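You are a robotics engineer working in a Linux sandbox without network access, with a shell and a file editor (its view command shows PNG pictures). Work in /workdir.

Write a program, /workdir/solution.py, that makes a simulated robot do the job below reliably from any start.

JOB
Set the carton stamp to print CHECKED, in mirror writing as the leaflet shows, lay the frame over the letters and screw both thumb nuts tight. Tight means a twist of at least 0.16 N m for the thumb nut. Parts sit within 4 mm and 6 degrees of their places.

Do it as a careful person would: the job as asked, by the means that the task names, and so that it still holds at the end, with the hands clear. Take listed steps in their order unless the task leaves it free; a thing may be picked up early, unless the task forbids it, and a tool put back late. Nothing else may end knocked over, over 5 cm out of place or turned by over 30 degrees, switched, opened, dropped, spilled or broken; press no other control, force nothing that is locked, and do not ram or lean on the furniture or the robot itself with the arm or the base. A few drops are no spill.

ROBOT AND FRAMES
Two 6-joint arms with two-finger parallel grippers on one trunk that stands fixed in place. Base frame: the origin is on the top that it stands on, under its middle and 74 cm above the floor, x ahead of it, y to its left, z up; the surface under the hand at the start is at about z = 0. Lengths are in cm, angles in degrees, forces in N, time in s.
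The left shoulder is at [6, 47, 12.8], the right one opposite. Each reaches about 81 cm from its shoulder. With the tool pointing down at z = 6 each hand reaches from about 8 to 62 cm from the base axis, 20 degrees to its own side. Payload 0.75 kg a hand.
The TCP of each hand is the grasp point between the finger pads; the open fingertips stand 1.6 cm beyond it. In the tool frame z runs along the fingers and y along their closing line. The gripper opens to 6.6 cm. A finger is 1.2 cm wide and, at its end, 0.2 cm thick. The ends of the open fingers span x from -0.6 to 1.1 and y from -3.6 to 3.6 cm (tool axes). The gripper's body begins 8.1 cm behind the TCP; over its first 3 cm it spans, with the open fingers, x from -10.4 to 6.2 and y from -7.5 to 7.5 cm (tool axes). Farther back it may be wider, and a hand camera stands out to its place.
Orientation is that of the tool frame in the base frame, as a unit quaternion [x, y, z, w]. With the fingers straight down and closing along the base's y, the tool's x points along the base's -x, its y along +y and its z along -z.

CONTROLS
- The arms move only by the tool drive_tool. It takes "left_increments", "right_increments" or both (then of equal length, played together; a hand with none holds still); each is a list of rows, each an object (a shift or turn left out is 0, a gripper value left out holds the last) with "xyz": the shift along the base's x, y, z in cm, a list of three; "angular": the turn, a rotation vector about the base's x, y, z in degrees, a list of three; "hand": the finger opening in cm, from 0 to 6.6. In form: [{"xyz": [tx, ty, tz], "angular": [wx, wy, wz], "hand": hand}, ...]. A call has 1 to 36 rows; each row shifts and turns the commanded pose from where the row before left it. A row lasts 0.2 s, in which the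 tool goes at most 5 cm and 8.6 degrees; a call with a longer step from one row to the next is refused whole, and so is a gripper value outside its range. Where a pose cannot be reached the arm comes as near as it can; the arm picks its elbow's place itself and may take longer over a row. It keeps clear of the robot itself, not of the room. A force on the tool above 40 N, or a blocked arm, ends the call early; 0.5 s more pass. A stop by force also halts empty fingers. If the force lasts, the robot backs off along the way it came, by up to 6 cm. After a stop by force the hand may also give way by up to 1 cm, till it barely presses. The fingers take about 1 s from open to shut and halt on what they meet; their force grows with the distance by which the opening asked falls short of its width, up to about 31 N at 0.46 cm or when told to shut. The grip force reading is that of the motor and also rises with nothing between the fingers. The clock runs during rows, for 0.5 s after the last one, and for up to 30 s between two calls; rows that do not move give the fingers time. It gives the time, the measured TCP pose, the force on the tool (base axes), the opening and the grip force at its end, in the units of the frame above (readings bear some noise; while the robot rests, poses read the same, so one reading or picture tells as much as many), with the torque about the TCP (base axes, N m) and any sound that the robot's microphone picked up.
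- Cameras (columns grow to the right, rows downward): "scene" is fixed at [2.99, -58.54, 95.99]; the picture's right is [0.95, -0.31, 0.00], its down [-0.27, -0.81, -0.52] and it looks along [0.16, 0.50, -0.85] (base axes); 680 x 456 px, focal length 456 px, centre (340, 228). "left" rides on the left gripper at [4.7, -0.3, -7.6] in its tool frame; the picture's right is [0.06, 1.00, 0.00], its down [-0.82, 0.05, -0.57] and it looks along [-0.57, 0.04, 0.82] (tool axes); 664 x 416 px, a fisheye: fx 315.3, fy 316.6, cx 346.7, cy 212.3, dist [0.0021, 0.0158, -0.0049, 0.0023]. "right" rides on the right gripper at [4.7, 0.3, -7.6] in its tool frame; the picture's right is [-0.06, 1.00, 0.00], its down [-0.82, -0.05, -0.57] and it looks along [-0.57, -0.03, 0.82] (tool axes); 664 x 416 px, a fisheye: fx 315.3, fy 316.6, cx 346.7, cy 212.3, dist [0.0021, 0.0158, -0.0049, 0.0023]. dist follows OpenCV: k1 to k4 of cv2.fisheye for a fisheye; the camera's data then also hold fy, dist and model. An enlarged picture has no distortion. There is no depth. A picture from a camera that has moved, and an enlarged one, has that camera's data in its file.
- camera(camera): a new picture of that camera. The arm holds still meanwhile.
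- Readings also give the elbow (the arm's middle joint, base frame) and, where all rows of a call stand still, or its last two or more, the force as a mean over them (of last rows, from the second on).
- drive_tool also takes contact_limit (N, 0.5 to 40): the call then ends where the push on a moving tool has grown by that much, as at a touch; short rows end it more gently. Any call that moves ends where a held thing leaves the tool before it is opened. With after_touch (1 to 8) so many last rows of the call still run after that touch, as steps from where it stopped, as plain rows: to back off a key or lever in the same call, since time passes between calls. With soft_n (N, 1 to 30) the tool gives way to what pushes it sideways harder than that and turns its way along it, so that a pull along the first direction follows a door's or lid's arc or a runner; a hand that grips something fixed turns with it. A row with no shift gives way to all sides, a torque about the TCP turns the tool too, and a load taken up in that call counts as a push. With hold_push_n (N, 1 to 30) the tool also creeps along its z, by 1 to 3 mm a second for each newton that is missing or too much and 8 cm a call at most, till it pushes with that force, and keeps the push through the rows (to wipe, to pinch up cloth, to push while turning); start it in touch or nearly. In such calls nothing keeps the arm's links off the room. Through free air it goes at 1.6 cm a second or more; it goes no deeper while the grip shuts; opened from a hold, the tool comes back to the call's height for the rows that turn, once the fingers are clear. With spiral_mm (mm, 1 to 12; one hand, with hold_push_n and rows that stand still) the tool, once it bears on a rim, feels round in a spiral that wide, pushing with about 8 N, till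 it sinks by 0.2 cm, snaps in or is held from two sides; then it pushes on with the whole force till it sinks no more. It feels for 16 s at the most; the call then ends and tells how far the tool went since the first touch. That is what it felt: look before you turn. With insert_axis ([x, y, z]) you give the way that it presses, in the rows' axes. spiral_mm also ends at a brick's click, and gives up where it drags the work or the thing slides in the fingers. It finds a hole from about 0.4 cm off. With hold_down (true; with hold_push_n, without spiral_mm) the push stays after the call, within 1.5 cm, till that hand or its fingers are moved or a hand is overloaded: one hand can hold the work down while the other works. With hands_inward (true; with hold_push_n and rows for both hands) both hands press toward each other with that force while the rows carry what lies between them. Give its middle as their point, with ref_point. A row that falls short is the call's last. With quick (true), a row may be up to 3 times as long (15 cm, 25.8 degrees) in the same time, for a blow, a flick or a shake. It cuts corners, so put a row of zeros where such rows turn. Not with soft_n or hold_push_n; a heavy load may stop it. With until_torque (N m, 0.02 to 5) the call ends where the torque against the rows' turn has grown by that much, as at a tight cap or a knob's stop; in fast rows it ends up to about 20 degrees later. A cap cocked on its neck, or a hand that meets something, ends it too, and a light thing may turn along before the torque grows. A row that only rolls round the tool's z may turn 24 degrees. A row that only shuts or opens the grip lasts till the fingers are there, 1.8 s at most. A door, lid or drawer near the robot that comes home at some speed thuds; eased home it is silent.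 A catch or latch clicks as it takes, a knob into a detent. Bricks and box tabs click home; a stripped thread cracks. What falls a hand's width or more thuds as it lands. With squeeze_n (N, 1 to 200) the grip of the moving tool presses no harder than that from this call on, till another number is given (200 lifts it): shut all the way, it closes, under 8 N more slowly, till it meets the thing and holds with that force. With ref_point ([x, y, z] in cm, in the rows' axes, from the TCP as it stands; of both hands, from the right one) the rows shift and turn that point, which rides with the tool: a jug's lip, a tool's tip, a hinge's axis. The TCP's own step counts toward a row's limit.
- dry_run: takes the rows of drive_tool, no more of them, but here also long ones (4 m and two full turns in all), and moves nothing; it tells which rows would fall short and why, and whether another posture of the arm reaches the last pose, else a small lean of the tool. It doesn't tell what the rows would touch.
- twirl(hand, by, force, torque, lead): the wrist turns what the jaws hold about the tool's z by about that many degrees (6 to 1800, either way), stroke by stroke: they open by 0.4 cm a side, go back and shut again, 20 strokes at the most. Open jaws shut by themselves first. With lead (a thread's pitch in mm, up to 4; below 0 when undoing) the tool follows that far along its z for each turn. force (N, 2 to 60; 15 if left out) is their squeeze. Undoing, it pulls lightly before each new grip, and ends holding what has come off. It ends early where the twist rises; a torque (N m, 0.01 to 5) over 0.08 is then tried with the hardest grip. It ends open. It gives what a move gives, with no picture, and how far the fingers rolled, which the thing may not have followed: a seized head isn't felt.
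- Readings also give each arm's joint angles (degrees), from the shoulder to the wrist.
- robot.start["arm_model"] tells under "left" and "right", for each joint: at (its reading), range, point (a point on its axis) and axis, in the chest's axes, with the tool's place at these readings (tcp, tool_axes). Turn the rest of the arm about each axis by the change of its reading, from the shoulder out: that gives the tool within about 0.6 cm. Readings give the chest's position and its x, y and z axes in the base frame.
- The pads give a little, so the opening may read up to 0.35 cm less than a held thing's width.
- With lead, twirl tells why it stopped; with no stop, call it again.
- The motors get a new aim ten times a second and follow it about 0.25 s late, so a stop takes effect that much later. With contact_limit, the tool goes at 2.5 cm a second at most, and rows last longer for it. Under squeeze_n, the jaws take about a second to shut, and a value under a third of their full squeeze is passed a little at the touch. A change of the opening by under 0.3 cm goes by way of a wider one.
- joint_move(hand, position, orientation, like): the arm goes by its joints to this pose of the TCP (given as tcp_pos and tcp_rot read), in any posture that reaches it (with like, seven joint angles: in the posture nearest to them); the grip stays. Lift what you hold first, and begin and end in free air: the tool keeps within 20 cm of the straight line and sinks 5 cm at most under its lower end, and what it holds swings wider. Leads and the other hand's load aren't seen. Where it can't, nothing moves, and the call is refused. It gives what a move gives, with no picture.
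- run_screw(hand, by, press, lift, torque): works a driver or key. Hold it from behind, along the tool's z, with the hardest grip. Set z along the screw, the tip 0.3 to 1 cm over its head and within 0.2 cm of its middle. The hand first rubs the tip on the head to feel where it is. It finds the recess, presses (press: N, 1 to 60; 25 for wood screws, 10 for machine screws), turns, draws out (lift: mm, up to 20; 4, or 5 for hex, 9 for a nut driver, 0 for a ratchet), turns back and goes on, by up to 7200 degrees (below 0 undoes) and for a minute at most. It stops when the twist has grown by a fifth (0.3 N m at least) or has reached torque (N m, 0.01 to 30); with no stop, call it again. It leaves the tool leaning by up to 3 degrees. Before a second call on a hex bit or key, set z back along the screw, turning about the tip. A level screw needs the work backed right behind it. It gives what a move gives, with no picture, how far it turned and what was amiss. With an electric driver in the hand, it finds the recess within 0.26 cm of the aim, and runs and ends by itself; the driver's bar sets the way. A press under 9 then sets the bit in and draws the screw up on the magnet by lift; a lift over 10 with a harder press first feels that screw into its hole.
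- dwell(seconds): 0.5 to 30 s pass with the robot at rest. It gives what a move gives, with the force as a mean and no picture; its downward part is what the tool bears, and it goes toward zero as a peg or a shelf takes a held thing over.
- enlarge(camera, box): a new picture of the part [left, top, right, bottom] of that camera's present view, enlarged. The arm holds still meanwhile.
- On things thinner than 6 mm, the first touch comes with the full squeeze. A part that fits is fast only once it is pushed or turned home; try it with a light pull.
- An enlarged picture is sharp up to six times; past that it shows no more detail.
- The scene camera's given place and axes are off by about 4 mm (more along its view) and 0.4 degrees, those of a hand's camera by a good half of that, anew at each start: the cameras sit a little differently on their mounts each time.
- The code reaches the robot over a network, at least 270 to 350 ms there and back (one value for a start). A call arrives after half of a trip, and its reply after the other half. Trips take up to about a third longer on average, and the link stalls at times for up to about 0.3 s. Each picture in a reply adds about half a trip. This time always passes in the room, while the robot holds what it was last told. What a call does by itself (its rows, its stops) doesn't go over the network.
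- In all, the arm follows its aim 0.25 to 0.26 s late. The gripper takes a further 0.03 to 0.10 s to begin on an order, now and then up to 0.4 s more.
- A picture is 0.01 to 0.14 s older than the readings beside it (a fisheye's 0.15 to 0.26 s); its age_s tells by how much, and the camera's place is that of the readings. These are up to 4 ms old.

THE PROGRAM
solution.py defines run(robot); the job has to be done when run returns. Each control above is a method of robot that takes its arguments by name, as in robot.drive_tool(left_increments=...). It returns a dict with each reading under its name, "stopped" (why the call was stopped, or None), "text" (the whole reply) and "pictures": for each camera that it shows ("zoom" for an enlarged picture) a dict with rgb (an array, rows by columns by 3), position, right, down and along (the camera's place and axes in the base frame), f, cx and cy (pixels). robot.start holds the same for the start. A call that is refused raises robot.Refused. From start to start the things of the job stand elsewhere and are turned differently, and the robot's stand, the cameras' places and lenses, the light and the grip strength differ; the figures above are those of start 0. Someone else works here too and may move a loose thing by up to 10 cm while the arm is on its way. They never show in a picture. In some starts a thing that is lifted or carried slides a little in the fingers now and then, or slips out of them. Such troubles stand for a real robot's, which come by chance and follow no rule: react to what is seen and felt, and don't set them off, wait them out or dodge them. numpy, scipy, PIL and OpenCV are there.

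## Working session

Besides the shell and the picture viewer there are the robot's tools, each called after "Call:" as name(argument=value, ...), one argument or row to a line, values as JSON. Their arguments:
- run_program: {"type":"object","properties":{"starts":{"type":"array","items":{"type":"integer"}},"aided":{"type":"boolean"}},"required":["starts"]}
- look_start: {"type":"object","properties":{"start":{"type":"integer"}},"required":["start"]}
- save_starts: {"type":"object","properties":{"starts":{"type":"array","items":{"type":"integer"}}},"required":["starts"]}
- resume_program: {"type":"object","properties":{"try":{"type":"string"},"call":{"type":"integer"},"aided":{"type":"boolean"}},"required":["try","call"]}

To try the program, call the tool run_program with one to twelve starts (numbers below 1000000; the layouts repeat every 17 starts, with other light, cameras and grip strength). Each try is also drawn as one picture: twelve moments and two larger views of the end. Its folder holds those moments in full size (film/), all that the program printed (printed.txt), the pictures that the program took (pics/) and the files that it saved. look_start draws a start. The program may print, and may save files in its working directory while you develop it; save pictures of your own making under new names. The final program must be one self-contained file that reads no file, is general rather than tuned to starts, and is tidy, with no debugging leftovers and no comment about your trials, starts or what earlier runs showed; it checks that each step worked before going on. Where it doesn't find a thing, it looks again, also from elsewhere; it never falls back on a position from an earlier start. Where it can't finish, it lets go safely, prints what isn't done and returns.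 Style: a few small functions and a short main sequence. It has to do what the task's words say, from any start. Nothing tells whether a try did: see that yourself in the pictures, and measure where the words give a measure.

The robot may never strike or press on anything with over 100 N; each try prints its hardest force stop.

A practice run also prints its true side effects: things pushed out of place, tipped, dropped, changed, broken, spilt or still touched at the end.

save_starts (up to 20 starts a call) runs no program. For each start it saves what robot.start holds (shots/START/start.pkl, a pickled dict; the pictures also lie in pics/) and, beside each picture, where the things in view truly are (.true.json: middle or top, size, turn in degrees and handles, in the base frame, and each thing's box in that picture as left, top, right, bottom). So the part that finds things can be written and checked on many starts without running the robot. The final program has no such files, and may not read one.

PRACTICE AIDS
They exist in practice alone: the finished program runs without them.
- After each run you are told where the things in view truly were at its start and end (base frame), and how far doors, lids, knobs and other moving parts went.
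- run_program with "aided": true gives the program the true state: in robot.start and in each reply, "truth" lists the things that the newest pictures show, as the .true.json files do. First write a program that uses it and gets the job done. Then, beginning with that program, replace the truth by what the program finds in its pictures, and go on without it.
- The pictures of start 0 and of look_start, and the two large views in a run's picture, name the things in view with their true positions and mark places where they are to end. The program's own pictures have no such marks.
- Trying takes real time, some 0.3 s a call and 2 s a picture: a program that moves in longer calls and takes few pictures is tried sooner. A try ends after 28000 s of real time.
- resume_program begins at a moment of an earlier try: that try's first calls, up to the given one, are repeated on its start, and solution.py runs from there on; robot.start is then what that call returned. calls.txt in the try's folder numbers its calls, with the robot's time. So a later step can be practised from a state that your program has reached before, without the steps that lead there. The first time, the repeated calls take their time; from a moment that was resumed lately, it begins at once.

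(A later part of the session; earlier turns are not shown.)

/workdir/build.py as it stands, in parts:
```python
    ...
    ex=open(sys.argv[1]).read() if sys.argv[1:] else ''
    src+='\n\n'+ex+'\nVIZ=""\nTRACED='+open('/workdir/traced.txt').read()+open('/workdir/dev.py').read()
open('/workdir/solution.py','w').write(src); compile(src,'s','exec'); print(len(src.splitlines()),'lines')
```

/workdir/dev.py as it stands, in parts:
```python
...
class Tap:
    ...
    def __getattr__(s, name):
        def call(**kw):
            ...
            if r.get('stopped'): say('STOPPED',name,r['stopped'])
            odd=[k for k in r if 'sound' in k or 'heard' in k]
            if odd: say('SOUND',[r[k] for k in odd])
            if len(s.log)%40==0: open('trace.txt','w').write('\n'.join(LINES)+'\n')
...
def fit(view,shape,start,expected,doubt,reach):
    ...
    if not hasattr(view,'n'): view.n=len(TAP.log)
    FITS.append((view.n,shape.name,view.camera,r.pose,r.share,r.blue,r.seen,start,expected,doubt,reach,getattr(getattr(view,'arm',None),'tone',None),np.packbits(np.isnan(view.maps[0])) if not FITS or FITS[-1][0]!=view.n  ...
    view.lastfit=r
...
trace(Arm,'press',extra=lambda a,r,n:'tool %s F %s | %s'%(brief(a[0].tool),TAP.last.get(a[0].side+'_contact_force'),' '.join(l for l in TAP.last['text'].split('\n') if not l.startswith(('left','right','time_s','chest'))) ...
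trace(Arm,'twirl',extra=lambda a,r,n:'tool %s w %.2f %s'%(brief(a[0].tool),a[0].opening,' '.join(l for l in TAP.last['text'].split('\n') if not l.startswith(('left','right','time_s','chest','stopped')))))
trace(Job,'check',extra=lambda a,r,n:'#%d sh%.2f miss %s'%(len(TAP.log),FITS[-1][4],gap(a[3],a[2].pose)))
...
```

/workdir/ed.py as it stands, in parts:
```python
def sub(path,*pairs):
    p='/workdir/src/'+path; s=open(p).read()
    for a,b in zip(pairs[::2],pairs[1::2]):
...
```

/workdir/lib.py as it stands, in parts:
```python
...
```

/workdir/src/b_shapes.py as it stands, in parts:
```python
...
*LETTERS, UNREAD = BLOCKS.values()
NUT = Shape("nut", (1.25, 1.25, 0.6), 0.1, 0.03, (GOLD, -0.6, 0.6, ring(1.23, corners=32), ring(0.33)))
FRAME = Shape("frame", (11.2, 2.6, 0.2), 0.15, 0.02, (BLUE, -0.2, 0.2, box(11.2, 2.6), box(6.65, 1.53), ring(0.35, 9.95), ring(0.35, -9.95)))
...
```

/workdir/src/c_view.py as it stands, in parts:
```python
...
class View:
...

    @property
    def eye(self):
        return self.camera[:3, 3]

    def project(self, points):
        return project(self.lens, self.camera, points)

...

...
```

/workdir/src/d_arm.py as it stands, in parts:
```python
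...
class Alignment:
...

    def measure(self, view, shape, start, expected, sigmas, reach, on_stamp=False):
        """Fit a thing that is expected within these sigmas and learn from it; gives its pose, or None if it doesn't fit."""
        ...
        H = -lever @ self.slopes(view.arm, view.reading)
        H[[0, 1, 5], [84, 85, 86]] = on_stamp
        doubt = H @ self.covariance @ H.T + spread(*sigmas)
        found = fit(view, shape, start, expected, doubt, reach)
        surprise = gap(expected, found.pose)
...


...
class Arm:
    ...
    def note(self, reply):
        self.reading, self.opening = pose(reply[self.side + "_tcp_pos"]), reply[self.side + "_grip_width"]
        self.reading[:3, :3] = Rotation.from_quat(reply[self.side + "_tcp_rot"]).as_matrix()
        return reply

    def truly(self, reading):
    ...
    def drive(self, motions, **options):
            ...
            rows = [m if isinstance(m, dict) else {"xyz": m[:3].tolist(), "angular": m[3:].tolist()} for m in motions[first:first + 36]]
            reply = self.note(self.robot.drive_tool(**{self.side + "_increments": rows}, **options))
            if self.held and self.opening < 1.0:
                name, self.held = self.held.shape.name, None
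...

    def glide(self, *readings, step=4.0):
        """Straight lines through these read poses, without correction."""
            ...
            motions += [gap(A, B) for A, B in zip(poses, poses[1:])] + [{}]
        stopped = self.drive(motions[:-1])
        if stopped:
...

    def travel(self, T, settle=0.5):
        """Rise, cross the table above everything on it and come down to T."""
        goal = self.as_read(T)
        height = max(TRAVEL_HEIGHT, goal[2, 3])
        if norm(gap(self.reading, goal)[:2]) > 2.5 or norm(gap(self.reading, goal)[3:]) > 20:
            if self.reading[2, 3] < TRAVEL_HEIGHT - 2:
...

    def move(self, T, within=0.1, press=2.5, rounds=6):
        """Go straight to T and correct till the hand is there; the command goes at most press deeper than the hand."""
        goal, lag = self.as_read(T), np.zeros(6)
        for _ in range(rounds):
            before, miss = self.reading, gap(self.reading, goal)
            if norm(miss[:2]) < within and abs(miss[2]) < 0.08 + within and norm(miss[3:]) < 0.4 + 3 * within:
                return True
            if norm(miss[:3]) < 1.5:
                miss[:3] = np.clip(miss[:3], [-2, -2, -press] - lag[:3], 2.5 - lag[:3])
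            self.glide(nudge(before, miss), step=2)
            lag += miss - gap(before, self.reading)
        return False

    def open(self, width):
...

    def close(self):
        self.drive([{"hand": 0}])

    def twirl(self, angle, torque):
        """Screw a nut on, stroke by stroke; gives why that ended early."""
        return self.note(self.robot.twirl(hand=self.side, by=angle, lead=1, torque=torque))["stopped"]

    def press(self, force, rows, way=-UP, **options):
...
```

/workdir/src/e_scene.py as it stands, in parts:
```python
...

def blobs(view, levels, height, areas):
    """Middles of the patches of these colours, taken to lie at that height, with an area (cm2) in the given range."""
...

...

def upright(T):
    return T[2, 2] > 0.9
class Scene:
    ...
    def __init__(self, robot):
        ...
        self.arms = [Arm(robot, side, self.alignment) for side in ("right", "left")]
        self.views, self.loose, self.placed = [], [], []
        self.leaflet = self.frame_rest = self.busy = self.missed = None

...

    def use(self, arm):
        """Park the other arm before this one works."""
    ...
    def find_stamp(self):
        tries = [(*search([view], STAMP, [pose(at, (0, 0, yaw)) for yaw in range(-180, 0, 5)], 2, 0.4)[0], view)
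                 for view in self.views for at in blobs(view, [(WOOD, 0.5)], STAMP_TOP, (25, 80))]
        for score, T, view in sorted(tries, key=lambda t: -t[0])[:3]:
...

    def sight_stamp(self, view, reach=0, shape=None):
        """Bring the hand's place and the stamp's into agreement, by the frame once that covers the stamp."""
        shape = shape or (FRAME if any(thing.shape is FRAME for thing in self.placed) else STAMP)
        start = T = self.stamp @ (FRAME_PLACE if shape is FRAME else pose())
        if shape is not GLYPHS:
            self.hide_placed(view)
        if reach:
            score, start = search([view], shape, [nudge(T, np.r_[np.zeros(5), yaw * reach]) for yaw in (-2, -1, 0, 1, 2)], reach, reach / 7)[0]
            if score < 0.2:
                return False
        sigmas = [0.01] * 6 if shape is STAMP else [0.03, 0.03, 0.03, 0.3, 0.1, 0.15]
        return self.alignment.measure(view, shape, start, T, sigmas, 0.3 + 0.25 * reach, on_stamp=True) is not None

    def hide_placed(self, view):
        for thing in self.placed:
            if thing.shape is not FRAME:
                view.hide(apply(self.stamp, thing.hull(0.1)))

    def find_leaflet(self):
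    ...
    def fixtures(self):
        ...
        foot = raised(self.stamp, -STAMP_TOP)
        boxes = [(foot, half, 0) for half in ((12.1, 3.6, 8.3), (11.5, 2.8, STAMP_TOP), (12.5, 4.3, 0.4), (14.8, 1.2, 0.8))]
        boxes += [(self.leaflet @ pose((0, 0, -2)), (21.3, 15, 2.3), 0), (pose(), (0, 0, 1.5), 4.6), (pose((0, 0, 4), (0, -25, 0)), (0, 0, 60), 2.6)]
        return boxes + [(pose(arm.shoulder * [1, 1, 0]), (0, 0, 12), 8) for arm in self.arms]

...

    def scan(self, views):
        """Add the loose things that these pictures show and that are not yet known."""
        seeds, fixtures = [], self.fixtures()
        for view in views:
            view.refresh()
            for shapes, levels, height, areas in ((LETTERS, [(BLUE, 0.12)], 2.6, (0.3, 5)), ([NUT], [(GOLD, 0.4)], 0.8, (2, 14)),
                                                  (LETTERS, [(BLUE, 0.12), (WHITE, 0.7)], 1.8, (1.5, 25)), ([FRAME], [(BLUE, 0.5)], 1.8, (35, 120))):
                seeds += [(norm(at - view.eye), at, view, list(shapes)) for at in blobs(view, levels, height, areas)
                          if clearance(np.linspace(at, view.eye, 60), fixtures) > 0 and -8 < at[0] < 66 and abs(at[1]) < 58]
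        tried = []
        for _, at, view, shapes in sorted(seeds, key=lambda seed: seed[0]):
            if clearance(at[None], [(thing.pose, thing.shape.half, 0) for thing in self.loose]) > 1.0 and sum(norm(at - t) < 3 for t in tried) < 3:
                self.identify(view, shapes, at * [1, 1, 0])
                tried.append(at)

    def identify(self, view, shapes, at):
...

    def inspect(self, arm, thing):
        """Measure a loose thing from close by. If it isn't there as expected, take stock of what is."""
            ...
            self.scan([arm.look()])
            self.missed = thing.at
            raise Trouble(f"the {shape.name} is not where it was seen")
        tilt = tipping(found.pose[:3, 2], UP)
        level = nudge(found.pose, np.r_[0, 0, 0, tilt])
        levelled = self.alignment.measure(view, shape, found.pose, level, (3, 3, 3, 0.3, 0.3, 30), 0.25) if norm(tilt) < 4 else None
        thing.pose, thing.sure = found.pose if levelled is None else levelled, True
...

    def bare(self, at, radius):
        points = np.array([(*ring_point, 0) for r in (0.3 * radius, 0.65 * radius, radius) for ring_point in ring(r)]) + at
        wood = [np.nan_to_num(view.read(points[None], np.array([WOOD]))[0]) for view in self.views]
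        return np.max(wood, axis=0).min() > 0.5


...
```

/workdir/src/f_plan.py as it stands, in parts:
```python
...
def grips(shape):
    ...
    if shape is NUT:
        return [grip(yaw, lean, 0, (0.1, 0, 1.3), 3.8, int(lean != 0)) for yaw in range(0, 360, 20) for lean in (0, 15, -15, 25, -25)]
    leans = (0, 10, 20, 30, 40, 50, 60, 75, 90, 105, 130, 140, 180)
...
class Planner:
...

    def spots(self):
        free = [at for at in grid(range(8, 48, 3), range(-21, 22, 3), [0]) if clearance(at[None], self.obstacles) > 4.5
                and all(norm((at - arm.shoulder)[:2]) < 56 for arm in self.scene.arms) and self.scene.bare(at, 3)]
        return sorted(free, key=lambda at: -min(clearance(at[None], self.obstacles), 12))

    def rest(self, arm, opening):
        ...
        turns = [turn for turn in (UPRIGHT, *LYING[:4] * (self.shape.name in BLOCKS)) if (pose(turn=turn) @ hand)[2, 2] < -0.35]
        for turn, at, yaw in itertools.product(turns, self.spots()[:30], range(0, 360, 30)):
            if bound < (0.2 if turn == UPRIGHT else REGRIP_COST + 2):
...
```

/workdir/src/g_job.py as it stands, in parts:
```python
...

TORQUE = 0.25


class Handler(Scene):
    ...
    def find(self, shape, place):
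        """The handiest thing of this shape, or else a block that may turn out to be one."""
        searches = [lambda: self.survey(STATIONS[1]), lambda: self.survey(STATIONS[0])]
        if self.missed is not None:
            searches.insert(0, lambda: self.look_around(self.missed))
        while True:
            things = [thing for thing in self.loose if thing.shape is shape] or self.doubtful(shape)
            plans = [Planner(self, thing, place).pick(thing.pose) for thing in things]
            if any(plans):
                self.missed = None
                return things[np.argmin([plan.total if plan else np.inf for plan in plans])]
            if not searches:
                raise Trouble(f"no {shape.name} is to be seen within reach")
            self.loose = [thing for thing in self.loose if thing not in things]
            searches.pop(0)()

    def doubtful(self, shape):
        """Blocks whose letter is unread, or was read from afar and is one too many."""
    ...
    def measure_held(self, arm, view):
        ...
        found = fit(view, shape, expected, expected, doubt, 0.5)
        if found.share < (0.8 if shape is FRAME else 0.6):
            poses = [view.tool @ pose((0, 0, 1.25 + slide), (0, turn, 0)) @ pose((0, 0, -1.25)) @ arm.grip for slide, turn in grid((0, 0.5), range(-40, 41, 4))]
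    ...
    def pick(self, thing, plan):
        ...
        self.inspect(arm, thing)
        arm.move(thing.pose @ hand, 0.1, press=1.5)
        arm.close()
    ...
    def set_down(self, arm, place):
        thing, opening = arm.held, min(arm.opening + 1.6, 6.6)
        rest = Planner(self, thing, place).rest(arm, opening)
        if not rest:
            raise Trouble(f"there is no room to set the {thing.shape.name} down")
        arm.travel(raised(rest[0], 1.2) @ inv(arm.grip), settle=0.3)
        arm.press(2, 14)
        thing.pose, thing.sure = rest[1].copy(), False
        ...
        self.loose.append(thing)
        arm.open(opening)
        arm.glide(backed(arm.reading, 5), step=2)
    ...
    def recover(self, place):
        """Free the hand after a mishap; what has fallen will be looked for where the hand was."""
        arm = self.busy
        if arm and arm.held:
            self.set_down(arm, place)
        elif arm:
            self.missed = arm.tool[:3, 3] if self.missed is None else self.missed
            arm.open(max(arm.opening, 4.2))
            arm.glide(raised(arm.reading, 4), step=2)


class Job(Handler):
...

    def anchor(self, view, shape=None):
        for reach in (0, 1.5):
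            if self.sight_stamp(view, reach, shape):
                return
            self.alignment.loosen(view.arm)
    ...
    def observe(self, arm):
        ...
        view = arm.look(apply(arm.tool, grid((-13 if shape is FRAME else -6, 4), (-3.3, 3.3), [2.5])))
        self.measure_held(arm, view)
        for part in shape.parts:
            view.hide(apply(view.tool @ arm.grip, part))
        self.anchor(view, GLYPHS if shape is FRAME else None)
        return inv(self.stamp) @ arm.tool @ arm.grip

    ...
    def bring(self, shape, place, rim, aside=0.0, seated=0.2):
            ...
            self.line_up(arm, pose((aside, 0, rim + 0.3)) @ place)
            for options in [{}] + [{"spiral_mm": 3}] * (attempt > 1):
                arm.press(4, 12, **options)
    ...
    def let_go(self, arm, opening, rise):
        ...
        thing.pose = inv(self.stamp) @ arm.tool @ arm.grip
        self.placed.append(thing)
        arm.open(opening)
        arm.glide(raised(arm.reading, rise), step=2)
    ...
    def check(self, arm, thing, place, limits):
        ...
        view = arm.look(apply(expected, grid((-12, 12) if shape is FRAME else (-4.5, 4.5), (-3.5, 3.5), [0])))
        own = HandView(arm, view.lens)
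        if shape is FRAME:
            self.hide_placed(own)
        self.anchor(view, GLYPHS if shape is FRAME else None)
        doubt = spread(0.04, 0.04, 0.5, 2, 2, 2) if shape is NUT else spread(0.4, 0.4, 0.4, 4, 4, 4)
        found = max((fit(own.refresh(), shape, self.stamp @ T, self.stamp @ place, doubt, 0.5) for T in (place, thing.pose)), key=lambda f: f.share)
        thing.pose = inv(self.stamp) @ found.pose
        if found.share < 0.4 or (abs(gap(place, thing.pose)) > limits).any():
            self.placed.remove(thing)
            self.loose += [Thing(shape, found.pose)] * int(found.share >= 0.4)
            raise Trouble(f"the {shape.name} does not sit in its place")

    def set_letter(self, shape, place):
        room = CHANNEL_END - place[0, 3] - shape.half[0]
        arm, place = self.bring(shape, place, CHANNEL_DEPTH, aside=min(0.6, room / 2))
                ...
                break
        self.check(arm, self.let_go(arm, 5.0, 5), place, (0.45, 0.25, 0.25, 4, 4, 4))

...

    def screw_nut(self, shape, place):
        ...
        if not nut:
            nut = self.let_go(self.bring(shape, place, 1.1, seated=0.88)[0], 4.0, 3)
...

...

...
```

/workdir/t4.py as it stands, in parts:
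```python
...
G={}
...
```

```bash
cd /workdir; python3 - <<'E'
from ed import sub
sub('b_shapes.py','ring(1.23, corners=32)','ring(1.225, corners=32)')
open('src/c_view.py','a').write('''def locate(view, shape, expected, doubt, reach):
    """Fit the shape where it is expected and, if that isn't convincing, at the likeliest place within reach."""
    found = fit(view, shape, expected, expected, doubt, 0.3)
    if found.share < 0.9 and reach:
        start = search([view], shape, [nudge(expected, np.r_[np.zeros(5), yaw * reach]) for yaw in (-2, -1, 0, 1, 2)], reach, reach / 7)[0][1]
        found = max(found, fit(view, shape, start, expected, doubt, 0.3 + 0.2 * reach), key=lambda f: f.share - 0.03 * (f is not found))
    return found


''')
sub('d_arm.py',
'def measure(self, view, shape, start, expected, sigmas, reach, on_stamp=False):','def measure(self, view, shape, expected, sigmas, reach=0.0):',
'[84, 85, 86]] = on_stamp','[84, 85, 86]] = shape.name == "stamp"',
'found = fit(view, shape, start, expected, doubt, reach)','found = locate(view, shape, expected, doubt, reach)',
'''        self.reading[:3, :3] = Rotation.from_quat(reply[self.side + "_tcp_rot"]).as_matrix()
        return reply
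''','''        self.reading[:3, :3] = Rotation.from_quat(reply[self.side + "_tcp_rot"]).as_matrix()
        self.push, self.twist = reply[self.side + "_contact_force"][2], -self.reading[:3, 2] @ reply[self.side + "_moment"]
''',
'''            reply = self.note(self.robot.drive_tool(**{self.side + "_increments": rows}, **options))
            if self.held and self.opening < 1.0:''','''            reply = self.robot.drive_tool(**{self.side + "_increments": rows}, **options)
            self.note(reply)
            if self.held and (self.opening < 1.0 or "left the tool" in (reply["stopped"] or "")):''',
'def glide(self, *readings, step=4.0):','def glide(self, *readings, step=4.0, **options):',
'self.drive(motions[:-1])','self.drive(motions[:-1], **options)',
'''    def move(self, T, within=0.1, press=2.5, rounds=6):
        """Go straight to T and correct till the hand is there; the command goes at most press deeper than the hand."""
        goal, lag = self.as_read(T), np.zeros(6)
        for _ in range(rounds):
            before, miss = self.reading, gap(self.reading, goal)
            if norm(miss[:2]) < within and abs(miss[2]) < 0.08 + within and norm(miss[3:]) < 0.4 + 3 * within:
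                return True
            if norm(miss[:3]) < 1.5:
                miss[:3] = np.clip(miss[:3], [-2, -2, -press] - lag[:3], 2.5 - lag[:3])
            self.glide(nudge(before, miss), step=2)
            lag += miss - gap(before, self.reading)
        return False
''','''    def move(self, T, within=0.1):
        """Go straight to T and correct till the hand is there or bears on something."""
        goal, lag = self.as_read(T), np.zeros(6)
        for _ in range(6):
            before, miss = self.reading, gap(self.reading, goal)
            if norm(miss[:2]) < within and abs(miss[2]) < 0.08 + within and norm(miss[3:]) < 0.4 + 3 * within:
                return
            if norm(miss[:3]) < 1.5:
                miss[:3] = np.clip(miss[:3], -2 - lag[:3], 2 - lag[:3])
            self.glide(nudge(before, miss), step=2, **({"contact_limit": 20} if -4 < miss[2] < -0.8 else {}))
            lag += miss - gap(before, self.reading)
            if self.push > 8:
                self.glide(raised(self.reading, 0.25))
                if self.reading[2, 3] > goal[2, 3] + 0.7:
                    raise Trouble("something is in the hand's way")
                return
''',
'''    def close(self):
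        self.drive([{"hand": 0}])

    def twirl(self, angle, torque):
        """Screw a nut on, stroke by stroke; gives why that ended early."""
        return self.note(self.robot.twirl(hand=self.side, by=angle, lead=1, torque=torque))["stopped"]
''','''    def close(self, squeeze=200):
        self.drive([{"hand": 0}], squeeze_n=squeeze)

    def roll(self, angle, step, pitch=0.0, **options):
        """Turn clockwise about the tool's axis, advancing by pitch with each full turn."""
        rows = int(np.ceil(abs(angle) / step))
        return self.drive([np.kron([pitch / 360, 1], self.reading[:3, 2]) * angle / rows] * rows, **options)
''')
sub('e_scene.py',
'self.views, self.loose, self.placed = [], [], []','self.views, self.loose, self.placed, self.taken = [], [], [], []',
'''    def use(self, arm):''','''    @property
    def landmark(self):
        names = [thing.shape.name for thing in self.placed]
        return stamp_shape(sum(name in BLOCKS for name in names), FRAME.name in names)

    def use(self, arm):''',
'search([view], STAMP, [','search([view], stamp_shape(), [',
'''    def sight_stamp(self, view, reach=0, shape=None):
        """Bring the hand's place and the stamp's into agreement, by the frame once that covers the stamp."""
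        shape = shape or (FRAME if any(thing.shape is FRAME for thing in self.placed) else STAMP)
        start = T = self.stamp @ (FRAME_PLACE if shape is FRAME else pose())
        if shape is not GLYPHS:
            self.hide_placed(view)
        if reach:
            score, start = search([view], shape, [nudge(T, np.r_[np.zeros(5), yaw * reach]) for yaw in (-2, -1, 0, 1, 2)], reach, reach / 7)[0]
            if score < 0.2:
                return False
        sigmas = [0.01] * 6 if shape is STAMP else [0.03, 0.03, 0.03, 0.3, 0.1, 0.15]
        return self.alignment.measure(view, shape, start, T, sigmas, 0.3 + 0.25 * reach, on_stamp=True) is not None

    def hide_placed(self, view):
        for thing in self.placed:
            if thing.shape is not FRAME:
                view.hide(apply(self.stamp, thing.hull(0.1)))
''','''    def sight_stamp(self, view, reach):
        """Bring the hand's place and the stamp's into agreement."""
        for thing in self.placed:
            if thing.shape is NUT:
                view.hide(apply(self.stamp, thing.hull(0.1)))
        return self.alignment.measure(view, self.landmark, self.stamp, (0.02, 0.02, 0.02, 0.1, 0.1, 0.1), reach) is not None
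''',
'''(14.8, 1.2, 0.8))]
''','''(14.8, 1.2, 0.8))]
        boxes += [(self.stamp @ pose(T[:3, 3] / [1, 1, 2]), (0, 0, 0.7), 0.3) for T in NUT_PLACES]
''',
'seeds, fixtures = [], self.fixtures()','seeds, fixtures = [], self.fixtures() + [(self.stamp, (11.5, 2.8, 3), 0)]',
'self.alignment.measure(view, shape, found.pose, level, (3, 3, 3, 0.3, 0.3, 30), 0.25) if norm(tilt) < 4 else None','self.alignment.measure(view, shape, level, (3, 3, 3, 0.3, 0.3, 30)) if norm(tilt) < 4 else None',
'''    def bare(self, at, radius):
        points = np.array([(*ring_point, 0) for r in (0.3 * radius, 0.65 * radius, radius) for ring_point in ring(r)]) + at
        wood = [np.nan_to_num(view.read(points[None], np.array([WOOD]))[0]) for view in self.views]
        return np.max(wood, axis=0).min() > 0.5
''','''
def bare(views, at, unseen):
    """Whether each point of the table about at shows as wood in one of the views; hidden points count as unseen."""
    points = np.array([(*point, 0) for radius in (1, 2, 3) for point in ring(radius)]) + at
    wood = [np.nan_to_num(view.read(points[None], np.array([WOOD]))[0], nan=unseen) for view in views]
    return np.max(wood, axis=0).min() > 0.5
''')
sub('f_plan.py',
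'3.8, int(lean != 0))','3.8, int(abs(lean) > 15))',
'''    def spots(self):
        free = [at for at in grid(range(8, 48, 3), range(-21, 22, 3), [0]) if clearance(at[None], self.obstacles) > 4.5
                and all(norm((at - arm.shoulder)[:2]) < 56 for arm in self.scene.arms) and self.scene.bare(at, 3)]
        return sorted(free, key=lambda at: -min(clearance(at[None], self.obstacles), 12))
''','''    def spots(self, arm):
        """Bare places on the table that this arm and the one that goes on can reach, the roomiest first."""
        takers, spots = {option.arm for option in self.options if option.direct}, []
        for at in grid(range(5, 54, 3), range(-42, 43, 3), [0]):
            near = {other for other in self.scene.arms if 24 < norm((at - other.shoulder)[:2]) < 56}
            room = clearance(at[None], self.obstacles + self.scene.taken) if arm in near and near & takers else 0
            if room > 4.5 and bare(self.scene.views, at, 0):
                spots.append((norm(at - self.scene.stamp[:3, 3]) / 5 - min(room, 10), at))
        return [at for _, at in sorted(spots, key=lambda spot: spot[0])]
''',
'self.spots()[:30]','self.spots(arm)[:40]')
sub('g_job.py',
'''        searches = [lambda: self.survey(STATIONS[1]), lambda: self.survey(STATIONS[0])]
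        if self.missed is not None:
            searches.insert(0, lambda: self.look_around(self.missed))
        while True:
            things = [thing for thing in self.loose if thing.shape is shape] or self.doubtful(shape)
            plans = [Planner(self, thing, place).pick(thing.pose) for thing in things]
            if any(plans):
                self.missed = None
                return things[np.argmin([plan.total if plan else np.inf for plan in plans])]
            if not searches:
                raise Trouble(f"no {shape.name} is to be seen within reach")
            self.loose = [thing for thing in self.loose if thing not in things]
            searches.pop(0)()
''','''        for stations in (*STATIONS[::-1], None):
            things = [thing for thing in self.loose if thing.shape is shape] or self.doubtful(shape)
            plans = [Planner(self, thing, place).pick(thing.pose) for thing in things]
            if any(plans):
                return things[np.argmin([plan.total - 20 * (thing.at[2] > 8) if plan else np.inf for thing, plan in zip(things, plans)])]
            if stations:
                self.loose = [thing for thing in self.loose if thing not in things]
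                self.survey(stations)
        raise Trouble(f"no {shape.name} is to be seen within reach")
''',
'''        if found.share < (0.8 if shape is FRAME else 0.6):''','''        if found.share < (0.6 if shape.name in BLOCKS else 0.8):''',
'''        arm.move(thing.pose @ hand, 0.1, press=1.5)''','''        arm.move(thing.pose @ hand, 0.1)''',
'''        rest = Planner(self, thing, place).rest(arm, opening)
        if not rest:
            raise Trouble(f"there is no room to set the {thing.shape.name} down")
        arm.travel(raised(rest[0], 1.2) @ inv(arm.grip), settle=0.3)
''','''        while True:
            rest = Planner(self, thing, place).rest(arm, opening)
            if not rest:
                raise Trouble(f"there is no room to set the {thing.shape.name} down")
            arm.travel(raised(rest[0], 10) @ inv(arm.grip), settle=0)
            view = arm.look()
            view.hide(apply(view.tool @ arm.grip, 1.3 * thing.shape.corners))
            if thing.shape is FRAME or bare([view], rest[1][:3, 3] * [1, 1, 0], 1):
                break
            self.taken.append((rest[1], (0, 0, 0), 2))
        arm.move(raised(rest[0], 1.2) @ inv(arm.grip), 0.3)
''',
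'''        """Free the hand after a mishap; what has fallen will be looked for where the hand was."""
        arm = self.busy
        if arm and arm.held:
            self.set_down(arm, place)
        elif arm:
            self.missed = arm.tool[:3, 3] if self.missed is None else self.missed
            arm.open(max(arm.opening, 4.2))
            arm.glide(raised(arm.reading, 4), step=2)
''','''        """Free the hand after a mishap, and look for what may have fallen or been moved."""
        arm, at = self.busy, self.busy.tool[:3, 3]
        if arm.held:
            return self.set_down(arm, place)
        arm.open(max(arm.opening, 4.2))
        arm.glide(arm.leaned(backed(arm.reading, 4)), step=2)
        self.look_around(at * [1, 1, 0])
''',
'''    def anchor(self, view, shape=None):
        for reach in (0, 1.5):
            if self.sight_stamp(view, reach, shape):
''','''    def anchor(self, view):
        for reach in (1.0, 2.0):
            if self.sight_stamp(view, reach):
''',
'''        self.measure_held(arm, view)
        for part in shape.parts:
            view.hide(apply(view.tool @ arm.grip, part))
        self.anchor(view, GLYPHS if shape is FRAME else None)
''','''        view.screen = self.landmark, self.stamp
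        self.measure_held(arm, view)
        view.screen = None
        for part in shape.parts:
            view.hide(apply(view.tool @ arm.grip, part))
        self.anchor(view)
''',
'''            for options in [{}] + [{"spiral_mm": 3}] * (attempt > 1):''','''            for options in [{}] + [{"spiral_mm": 3}] * (attempt > 1 or shape is NUT):''',
'''        self.placed.append(thing)
        arm.open(opening)''','''        arm.open(opening)''',
'''        own = HandView(arm, view.lens)
        if shape is FRAME:
            self.hide_placed(own)
        self.anchor(view, GLYPHS if shape is FRAME else None)
        doubt = spread(0.04, 0.04, 0.5, 2, 2, 2) if shape is NUT else spread(0.4, 0.4, 0.4, 4, 4, 4)
        found = max((fit(own.refresh(), shape, self.stamp @ T, self.stamp @ place, doubt, 0.5) for T in (place, thing.pose)), key=lambda f: f.share)
        thing.pose = inv(self.stamp) @ found.pose
        if found.share < 0.4 or (abs(gap(place, thing.pose)) > limits).any():
            self.placed.remove(thing)
            self.loose += [Thing(shape, found.pose)] * int(found.share >= 0.4)
            raise Trouble(f"the {shape.name} does not sit in its place")
''','''        own = HandView(arm, view.lens)
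        self.placed = [other for other in self.placed if other is not thing]
        for part in shape.parts:
            view.hide(apply(self.stamp @ thing.pose, part))
        self.anchor(view)
        own.refresh().screen = self.landmark, self.stamp
        doubt = spread(0.1, 0.1, 0.5, 2, 2, 2) if shape is NUT else spread(0.4, 0.3, 0.3, 3, 3, 3)
        found = max((fit(own, shape, self.stamp @ T, self.stamp @ place, doubt, 0.5) for T in (place, thing.pose)), key=lambda f: f.share)
        thing.pose = inv(self.stamp) @ found.pose
        if found.share < 0.5 or (abs(gap(place, thing.pose)) > limits).any():
            self.loose += [Thing(shape, found.pose)] * int(found.share >= 0.5)
            raise Trouble(f"the {shape.name} does not sit in its place")
        self.placed.append(thing)
''',
'(0.45, 0.25, 0.25, 4, 4, 4))','(0.6, 0.25, 0.3, 5, 5, 5))')
s=open('src/g_job.py').read()
a,b=s.index('    def screw_nut('),s.index('    def persist(')
s=s[:a]+'''    def screw_nut(self, shape, place):
        nut = next((thing for thing in self.placed if thing.shape is NUT and norm(thing.at - place[:3, 3]) < 3), None)
        if not nut:
            nut = self.let_go(self.bring(shape, place, 1.1, seated=0.83)[0], 4.0, 0.3)
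        arm, seated = self.busy, False
        hands = [pose(turn=(0, 0, yaw)) @ POINT_DOWN @ pose((0, 0, -1.45)) for yaw in range(0, 360, 5)]
        for _ in range(16):
            hand = min(hands, key=lambda hand: abs(arm.posture(arm.as_read(self.stamp @ place @ hand))[2] - (60 if seated else 145)))
            arm.open(4.2)
            arm.travel(self.stamp @ pose(nut.at + UP * 0.5) @ hand, settle=0.3, level=True)
            self.check(arm, nut, place, (0.3, 0.3, 0.9, 8, 8, 180))
            arm.move(self.stamp @ pose(nut.at) @ hand, 0.1)
            if not seated:
                arm.close(12)
                seated = bool(arm.roll(288, 8, THREAD_PITCH, until_torque=0.08))
            elif nut.at[2] > place[2, 3] + 0.25 or not self.tighten(arm):
                seated = False
            else:
                arm.open(4.2)
                return arm.glide(raised(arm.reading, 4))
        raise Trouble("the nut does not get tight")

    def tighten(self, arm):
        """Turn on in small steps with the full grip; tells whether the twist has reached TORQUE."""
        arm.close()
        slack = arm.twist
        for _ in range(25):
            arm.roll(4, 2)
            if min(arm.twist, arm.twist - slack) > TORQUE:
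                return True
        return False

'''+s[b:]
s=s.replace('TORQUE = 0.25\n','TORQUE, THREAD_PITCH = 0.24, 0.1\n')
open('src/g_job.py','w').write(s)
sub('d_arm.py','''    def travel(self, T, settle=0.5):
        """Rise, cross the table above everything on it and come down to T."""''','''    def travel(self, T, settle=0.5, level=False):
        """Rise, cross the table above everything on it and come down to T. With level, a mere turn is made on the spot."""''',
'or norm(gap(self.reading, goal)[3:]) > 20:','or norm(gap(self.reading, goal)[3:]) > 20 and not level:')
sub('e_scene.py','''            self.missed = thing.at
''','','self.busy = self.missed = None','self.busy = None')
E
python3 - <<'E'
s=open('/workdir/dev.py').read()
s=s.replace("trace(Arm,'twirl',","trace(Arm,'roll',extra=lambda a,r,n:'tool %s j6 %.0f w %.2f twist %.2f F %s'%(brief(a[0].tool),TAP.last[a[0].side+'_joint angles'][6],a[0].opening,a[0].twist,TAP.last[a[0].side+'_contact_force']))\n#")
s=s.replace("odd=[k for k in r if 'sound' in k or 'heard' in k]\n            if odd: say('SOUND',[r[k] for k in odd])","odd=[l for l in r.get('text','').split('\\n') if 'sound' in l or 'heard' in l or 'crack' in l]\n            if odd: say('SOUND',odd)")
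open('/workdir/dev.py','w').write(s)
for f in ('vw.py',):
    s=open('/workdir/'+f).read()
    s=s.replace("'stamp':STAMP,'word':GLYPHS","'stamp':stamp_shape(),'word':stamp_shape(7)").replace("SH[f[1]].outline","(stamp_shape(*f[13]) if len(f)>13 and f[13] else SH[f[1]]).outline")
    open('/workdir/'+f,'w').write(s)
s=open('/workdir/dev.py').read()
s=s.replace("!=shape.name else None))","!=shape.name else None,(len(shape.prisms)-1,shape.prisms[0][0]==BLUE) if shape.name=='stamp' else None))")
open('/workdir/dev.py','w').write(s)
E
python3 build.py; grep -n "STAMP\b\|GLYPHS\|missed" src/*.py; ls t[5-8].py; cat t8.py | head -40
```

```text
1255 lines
src/g_job.py:65:            raise Trouble(f"the fingers have missed the {thing.shape.name}")
t5.py
t6.py
t7.py
t8.py
from lib import *
class Fake:
    def enlarge(s,**k): return s.next
    camera=enlarge
for run,c in (('005_start10',(30,-10)),('005_start13',(20,-10))):
    st,L=pickle.load(open(f'runs/{run}/log.pkl','rb')); rb=Fake(); rb.start=st
    al=Alignment(); arms={h:Arm(rb,h,al) for h in ('left','right')}; al.first_stamp=pose((c[0]+1,c[1]-1,STAMP_TOP),(0,0,-87)); out=[]
    for e in L:
        if e[0]!='zoom': continue
        a=arms[e[1]]; a.note(e[4]); rb.next=e[3]; v=a.look(np.zeros((1,3))); pred=al.error(a,a.reading); S0=al.stamp
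        start=search([v],STAMP,[nudge(al.stamp,np.r_[0,0,0,0,0,y]) for y in ((-8,-4,0,4,8) if not out else (0,))],3 if not out else 1,.3 if not out else .2)[0][1]
        T=al.measure(a,v,STAMP,start,al.stamp,[.01]*6,.7 if not out else .4)
        q=e[4][e[1]+'_joint angles']
        print(a.reading[:3,3].round(0),'roll %.0f/%.0f bend %.0f/%.0f'%(a.posture(a.reading)[2],q[6],a.posture(a.reading)[1],q[5]),T is not None,'inn',al.error(a,a.reading)-pred,'e',al.error(a,a.reading),al.stamp[:2,3],'%.1f'%heading(al.stamp[:3,0]))
        out.append(overlay(v,[(STAMP,al.stamp,(255,0,0))],.5))
mont(out[:20],'v/a.png',5,1)
```

```bash
cd /workdir; python3 - <<'E'
from ed import sub
s=open('src/g_job.py').read()
s=s.replace("seated=0.83)[0], 4.0, 0.3)","seated=0.83)[0], 3.8, 2)").replace("""            arm.open(4.2)
            arm.travel(self.stamp @ pose(nut""","""            arm.open(3.8)
            arm.travel(self.stamp @ pose(nut""").replace("""                arm.open(4.2)
                return""","""                arm.open(3.8)
                return""")
open('src/g_job.py','w').write(s)
E
cat truth.py | head -20; python3 - <<'E'
import pickle,glob
for d in sorted(glob.glob('/workdir/runs/008*')):
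    x=pickle.load(open(d+'/log.pkl','rb')); print(d,len(x),len(x[1]),[e[0] for e in x[1][:5]])
E
```

```text
import json,glob
def truth(s):
    T=[]
    for f in sorted(glob.glob(f'/workdir/shots/{s}/pics/*.true.json')):
        for t in json.load(open(f))['things']:
            if not any(u['name']==t['name'] and u['centre']==t['centre'] for u in T): T.append(t)
    return T
if __name__=='__main__':
    for s in range(17):
        print(s,' '.join(f"{t['name'].replace('letter ','').replace(' block','').replace('type ','').replace('thumb ','').replace('carton ','').replace('stamp l','l').replace('frame r','r')}({t['centre'][0]:.0f},{t['centre'][1]:.0f},{t['yaw']:.0f}{'T' if t['centre'][2]==1.7 else ''}{' tilt%d'%t['tilt'] if t['tilt'] else ''})" for t in truth(s) if 'rest' not in t['name']))
/workdir/runs/008_start0 3 25 ['drive_tool', 'camera', 'drive_tool', 'camera', 'drive_tool']
/workdir/runs/008_start11 3 25 ['drive_tool', 'camera', 'drive_tool', 'camera', 'drive_tool']
/workdir/runs/008_start12 3 25 ['drive_tool', 'camera', 'drive_tool', 'camera', 'drive_tool']
/workdir/runs/008_start13 3 25 ['drive_tool', 'camera', 'drive_tool', 'camera', 'drive_tool']
/workdir/runs/008_start16 3 25 ['drive_tool', 'camera', 'drive_tool', 'camera', 'drive_tool']
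/workdir/runs/008_start3 3 25 ['drive_tool', 'camera', 'drive_tool', 'camera', 'drive_tool']
/workdir/runs/008_start4 3 25 ['drive_tool', 'camera', 'drive_tool', 'camera', 'drive_tool']
/workdir/runs/008_start5 3 25 ['drive_tool', 'camera', 'drive_tool', 'camera', 'drive_tool']
/workdir/runs/008_start8 3 25 ['drive_tool', 'camera', 'drive_tool', 'camera', 'drive_tool']
```

```bash
cd /workdir; cat > sv.py <<'E'
from rl import *
from truth import truth
class Replay:
    Refused=KeyError
    def __init__(s,r): s.r=r; s.start=r.start; s.cams=[n+1 for n,e in enumerate(r.log[:27]) if e[0]=='camera']; s.k=0
    def drive_tool(s,**k): return s.r.last(s.cams[min(s.k,len(s.cams)-1)])
    def camera(s,camera): s.k+=1; return {'pictures':{camera:s.r.picture(s.cams[s.k-1])}}
def surveyed(d):
    r=Run(d); job=Job(Replay(r)); job.survey(STATIONS[0]); return job
def name(t): 
    n=t['name']; return n[7].upper() if n.startswith('letter') else 'nut' if 'nut' in n else 'frame' if n=='type frame' else None
if __name__=='__main__':
  for d in sys.argv[1:]:
    s=int(d.split('start')[1])%17; t0=time.process_time(); job=surveyed(d); T=[t for t in truth(s) if name(t)]; out=[]
    for th in job.loose:
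        t=min(T,key=lambda t:norm(th.at[:2]-t['centre'][:2]),default=None)
        if t is None or norm(th.at[:2]-t['centre'][:2])>2: out.append('EXTRA %s%s'%(th.shape.name,th.at.round())); continue
        T.remove(t)
        if name(t)!=th.shape.name: out.append('%s as %s'%(name(t),th.shape.name))
    out+=['MISS %s%s'%(name(t),t['centre']) for t in T]
    job.placed=[Thing(b,P) for b,P in zip(TYPE,LETTER_PLACES)]; cs=[]
    for th in job.loose:
        if th.shape.name=='A': continue
        p=Planner(job,th,FRAME_PLACE if th.shape is FRAME else NUT_PLACES[0] if th.shape is NUT else LETTER_PLACES[3]).pick(th.pose)
        cs.append('%s%s'%(th.shape.name,'%.0f'%p.total if p else 'NONE%s'%th.at.round()))
    print(s,'%.0fs'%(time.process_time()-t0),'; '.join(out),'|',' '.join(cs),flush=True)
E
(python3 sv.py runs/008* > o1.txt 2>&1 & python3 sv.py runs/012* > o2.txt 2>&1; wait); cat o1.txt o2.txt
```

```text
0 41s  | C3 C5 E5 H6 nut2 frame0 E7 D0 K5 nut2
11 45s  | C0 D0 C5 E8 H1 frame1 nut1 nut2 K0 E0
12 39s  | E5 C5 H2 D0 K5 nut2 C5 E5 frame0 nut0
13 44s D as C; MISS E[26.7, 35.4, 1.3] | C5 C4 frame0 K4 C2 E3 nut3 H5 nut0
16 52s  | H6 C5 K5 nut0 C5 nut2 E5 D2 E3 frame0
3 42s EXTRA ?[ 30. -34.   2.]; MISS nut[-1.3, -31.6, 0.6] | D5 E6 E5 H2 C2 C5 frame0 K9 nut2 ?NONE[ 30. -34.   2.]
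4 60s  | D0 E0 C1 frame0 K3 E5 C0 nut0 H6 nut2
5 52s  | C6 E5 H5 C5 E5 nut2 nut0 K1 D0 frame0
8 44s MISS E[18.3, -3.7, 0.8] | D5 C5 C5 H5 K2 E5 frame0 nut3 nut4
10 45s  | E6 C1 C5 D5 H7 E5 K5 nut0 nut3 frame0
14 41s  | C5 K8 E5 H5 nut0 E5 D5 C5 frame0 nut2
16 59s  | C5 K5 nut0 nut2 E5 C5 D2 E3 H6 frame0
2 45s E as ?; EXTRA frame[ 39. -36.   1.]; MISS frame[40.9, -39.4, 1.6] | ?10 C5 C5 D5 H5 E5 K6 nut4 nut0 frame0
6 44s A as ?; EXTRA ?[24.  9.  1.] | ?10 E7 D0 K5 C2 E1 H5 C5 ?11 nut3 nut2 frame0
9 40s EXTRA ?[24. 12.  1.] | E1 D5 frame0 K5 E2 C5 C6 H5 ?11 nut1 nut0
```

```bash
cd /workdir; cat > t17.py <<'E'
from sv import *
import sv,lib,cProfile,pstats
ims=[]
_rec=lib.recognise
def rec(view,shapes,at,*a):
    f=_rec(view,shapes,at,*a)
    if any(norm(at[:2]-w)<5 for w in WATCH):
        print(at,shapes[0].name,f and (f.shape.name,f.pose[:3,3],'%.2f %.2f %.2f'%f[3:]))
        u=np.int32(view.project(at+UP)); R=90 if shapes[0] is FRAME else 30; k=150/R
        pad=cv2.copyMakeBorder(view.lens['rgb'],R,R,R,R,0); im=cv2.resize(pad[u[1]:u[1]+2*R,u[0]:u[0]+2*R],None,fx=k,fy=k,interpolation=cv2.INTER_CUBIC)
        if f:
            for q in (view.project(f.shape.outline(f.pose,view.eye)[0])-u+R+.5)*k: cv2.circle(im,tuple(np.int32(q)),1,(255,0,0),-1)
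        if shapes[0] is not UNREAD: ims.append(im)
    return f
lib.recognise=rec
WATCH=[(36,18),(27,35)]; surveyed('runs/008_start13')
WATCH=[(41,-39),(16,-2)]; cProfile.run("surveyed('runs/012_start2')",'prof'); pstats.Stats('prof').sort_stats('tottime').print_stats(6)
mont(ims[:8],'v/a.png',4)
E
python3 t17.py | grep -v '^$' | cut -c1-150
```

```text
[35.74 18.    0.  ] D ('C', array([35.53, 18.12,  1.32]), '0.80 0.88 1.00')
[26.86 35.22  0.  ] D None
[26.86 35.22  0.  ] ? None
[26.67 35.04  0.  ] D None
[26.67 35.04  0.  ] ? None
[25.9  34.19  0.  ] D None
[25.9  34.19  0.  ] ? None
[15.68 -2.2   0.  ] D None
[15.68 -2.2   0.  ] ? ('?', array([14.95, -2.08,  1.54]), '0.55 0.00 0.56')
Mon Dec 21 20:47:14 2026    prof
         4431828 function calls (4431819 primitive calls) in 38.962 seconds
   Ordered by: internal time
   List reduced from 344 to 6 due to restriction <6>
   ncalls  tottime  percall  cumtime  percall filename:lineno(function)
    15451    5.087    0.000   13.594    0.001 solution:232(project)
    32589    4.726    0.000    4.726    0.000 solution:48(apply)
     8557    3.861    0.000   12.490    0.001 solution:138(outline)
    20388    2.718    0.000   17.341    0.001 solution:304(<genexpr>)
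     8557    2.615    0.000    5.723    0.001 solution:130(colour_at)
    28657    1.881    0.000    1.881    0.000 {remap}
```

View /workdir/v/a.png

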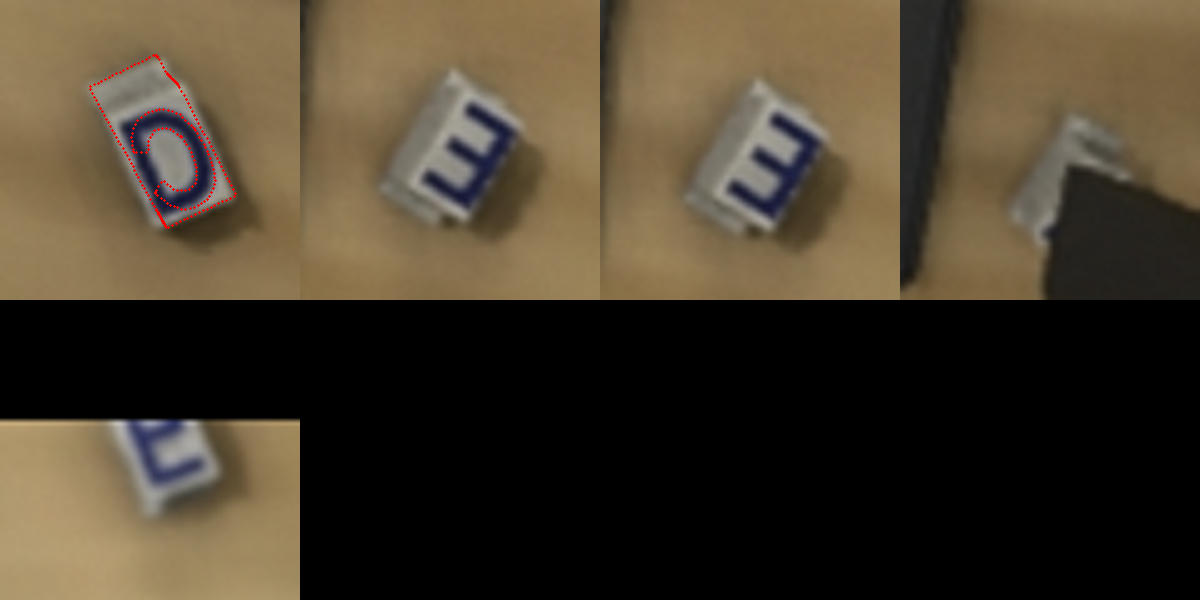

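```bash
cd /workdir; python3 - <<'E'
s=open('src/e_scene.py').read()
a,b=s.index('def blobs('),s.index('def upright(')
s=s[:a]+'''def plan_view(view, colour, middle, steps):
    """A level square of points about middle, and the share of the colour at each."""
    points = np.stack(np.broadcast_arrays(steps, steps[:, None], 0), -1) + middle
    return points, view.read(points, np.full(len(steps), colour))


def blobs(view, colour, level, height, areas):
    """Middles of the patches of this colour, taken to lie at that height, with an area (cm2) in the given range."""
    steps = np.arange(-0.9, 0.9, 0.006) * (view.eye[2] - height)
    points, shares = plan_view(view, colour, np.r_[view.eye[:2], height], steps)
    _, _, stats, middles = cv2.connectedComponentsWithStats(cv2.morphologyEx(np.uint8(shares > level), cv2.MORPH_CLOSE, np.ones((3, 3))))
    return [points[int(row + 0.5), int(column + 0.5)] for size, (column, row) in zip(stats[1:, 4], middles[1:])
            if areas[0] < size * (steps[1] - steps[0]) ** 2 < areas[1]]


@functools.cache
def template(block, yaw):
    points = np.stack(np.broadcast_arrays(np.arange(-16, 17) / 10, np.arange(-16, 17)[:, None] / 10, 1.3), -1)
    return cv2.GaussianBlur(np.float32(block.colour_at(apply(pose(turn=(0, 0, -yaw)), points)) == BLUE), (0, 0), 0.7)


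def read_letter(view, top):
    """The upright block whose letter best matches the picture about the point top; its share is how well it does."""
    points, blue = plan_view(view, BLUE, top, np.arange(-26, 27) / 10)
    tries = []
    for block, yaw in itertools.product(LETTERS, range(0, 360, 6)):
        _, match, _, (column, row) = cv2.minMaxLoc(cv2.matchTemplate(np.nan_to_num(blue), template(block, yaw), cv2.TM_CCOEFF_NORMED))
        tries.append((match, block, pose(points[row + 16, column + 16] - block.half * UP, (0, 0, yaw))))
    match, block, T = max(tries, key=lambda t: t[0])
    return fit(view, block, T, T, spread(1, 1, 0.5, 3, 3, 8), 0.3)._replace(share=match)


def recognise(view, at, shape, turns, reach, yaw_step):
    """The best fit of the shape, resting near the point at in any of the turns."""
    tries = [search([view], shape, [resting(shape, at, turn, yaw) for yaw in range(0, 360, yaw_step)], reach, reach / 5)[0] for turn in turns]
    fits = [fit(view, shape, T, T, spread(1, 1, 0.5, 3, 3, 10), 0.45 * reach) for score, T in tries if score > 0.2]
    return max(fits, key=lambda found: found.share, default=None)


# How loose things are found: the colour, level, height and areas of their patches, how to fit them there, and the least share.
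KINDS = (((BLUE, 0.12, 2.7, (0.3, 5)), read_letter, 0.72),
         ((GOLD, 0.4, 0.8, (2, 14)), lambda view, at: recognise(view, at * [1, 1, 0], NUT, [UPRIGHT], 0.8, 360), 0.6),
         ((BLUE, 0.5, 1.8, (35, 120)), lambda view, at: recognise(view, at * [1, 1, 0] + UP, FRAME, [UPRIGHT], 2.5, 5), 0.55),
         ((WHITE, 0.6, 1.8, (2.5, 25)), lambda view, at: recognise(view, at * [1, 1, 0], UNREAD, LYING, 0.9, 15), 0.6))


'''+s[b:]
a,b=s.index('    def scan('),s.index('    def inspect(')
s=s[:a]+'''    def scan(self, views):
        """Add the loose things that these pictures show and that are not yet known."""
        fixtures = self.fixtures() + [(self.stamp, (11.5, 2.8, 3), 0)]
        for patches, identify, least in KINDS:
            seeds = [(view, at) for view in views for at in blobs(view.refresh(), *patches)
                     if clearance(np.linspace(at, view.eye, 60), fixtures) > 0 and -10 < at[0] < 66 and abs(at[1]) < 58]
            seeds.sort(key=lambda seed: norm(seed[1] - seed[0].eye))
            while seeds:
                at, reach = seeds[0][1], np.sqrt(patches[3][1]).clip(2.5, 7)
                group, seeds = ([seed for seed in seeds if (norm(seed[1] - at) < reach) == same] for same in (True, False))
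                if clearance(at[None], [(thing.pose, thing.shape.half, 0) for thing in self.loose]) > 0.8:
                    fits = [found for found in itertools.starmap(identify, group[:3]) if found and found.share > least and found.seen > 0.7]
                    self.loose += [Thing(found.shape, found.pose) for found in sorted(fits, key=lambda f: -f.share * f.seen ** 0.5)[:1]]

'''+s[b:]
s=s.replace('blobs(view, [(WOOD, 0.5)], STAMP_TOP, (25, 80))','blobs(view, WOOD, 0.5, STAMP_TOP, (25, 80))')
open('src/e_scene.py','w').write(s)
s=open('sv.py').read()
s=s.replace("job=surveyed(d); T=","LOG.clear(); job=surveyed(d); t1=time.process_time(); T=").replace("time.process_time()-t0),","t1-t0),").replace("if __name__==","""import lib
LOG=[]
def logged(f):
    def g(v,at):
        r=f(v,at); LOG.append((at,r)); return r
    return g
lib.KINDS=[(p,logged(f),l) for p,f,l in lib.KINDS]
if __name__==""")
s=s.replace("    job.placed=","""    for at,f in LOG:
        if f:
            t=min([t for t in truth(s) if name(t)],key=lambda t:norm(f.pose[:2,3]-t['centre'][:2]))
            print('STAT',f.shape.name,'none' if norm(f.pose[:2,3]-t['centre'][:2])>2 else 'ok' if name(t)==f.shape.name or t['tilt']>45 and f.shape is UNREAD else 'wrong','%.2f %.2f'%(f.share,f.seen),s,at.round(),file=sys.stderr)
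    job.placed=""")
open('sv.py','w').write(s)
E
cat > sv.sh <<'E'
(python3 sv.py runs/008* > o1.txt 2>e1.txt & python3 sv.py runs/012* > o2.txt 2>e2.txt; wait); cut -d'|' -f1 o1.txt o2.txt; grep -h NONE o1.txt o2.txt; grep -v STAT e1.txt e2.txt | tail
python3 - <<'F'
import numpy as np,collections
D=collections.defaultdict(list)
for l in open('e1.txt').readlines()+open('e2.txt').readlines():
    w=l.split()
    if w[0]=='STAT' and float(w[4])>.7: D['L' if w[1] in 'DEKCHA' else w[1],w[2]].append(float(w[3]))
for k in sorted(D): print(k,len(D[k]),np.percentile(D[k],[0,5,25,50,90,100]).round(2))
F
E
bash sv.sh
```

```text
0 35s EXTRA A[ 3. -4.  1.] 
11 35s EXTRA C[ 30. -13.   1.]; MISS K[41.8, 46.8, 1.3] 
12 33s  
13 27s  
16 34s EXTRA E[ 4. -5.  1.] 
3 33s EXTRA A[ 4. -5.  1.]; MISS nut[-1.3, -31.6, 0.6] 
4 35s EXTRA C[ 20. -13.   1.]; EXTRA A[ 4. -4.  1.] 
5 31s EXTRA C[26.  5.  1.] 
8 30s E as ? 
10 38s  
14 37s EXTRA C[30.  4.  1.]; EXTRA A[ 4. -4.  1.] 
16 36s EXTRA A[ 4. -5.  1.] 
2 33s EXTRA A[ 3. -6.  1.]; EXTRA ?[-11.  56.   2.] 
6 35s EXTRA C[30. -2.  1.] 
9 36s  
11 35s EXTRA C[ 30. -13.   1.]; MISS K[41.8, 46.8, 1.3] | C0 D0 C5 E8 H1 CNONE[ 30. -13.   1.] E0 nut1 nut2 frame1
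4 35s EXTRA C[ 20. -13.   1.]; EXTRA A[ 4. -4.  1.] | C0 D0 E0 C1 H6 K3 E5 CNONE[ 20. -13.   1.] nut0 nut2 frame0
14 37s EXTRA C[30.  4.  1.]; EXTRA A[ 4. -4.  1.] | C5 K8 E5 H5 E5 D5 C5 CNONE[30.  4.  1.] nut0 nut2 frame0
('?', 'none') 2 [0.32 0.34 0.4  0.48 0.61 0.64]
('?', 'ok') 3 [0.45 0.46 0.48 0.52 0.59 0.61]
('?', 'wrong') 4 [0.43 0.43 0.44 0.44 0.5  0.52]
('L', 'none') 76 [0.42 0.51 0.61 0.66 0.73 0.8 ]
('L', 'ok') 298 [0.57 0.78 0.86 0.89 0.94 0.97]
('L', 'wrong') 9 [0.63 0.63 0.64 0.78 0.9  0.9 ]
('frame', 'none') 4 [0.56 0.57 0.59 0.6  0.62 0.62]
('frame', 'ok') 28 [0.73 0.81 0.94 0.95 0.97 0.98]
('nut', 'ok') 70 [0.75 0.79 0.84 0.89 0.94 0.96]
```

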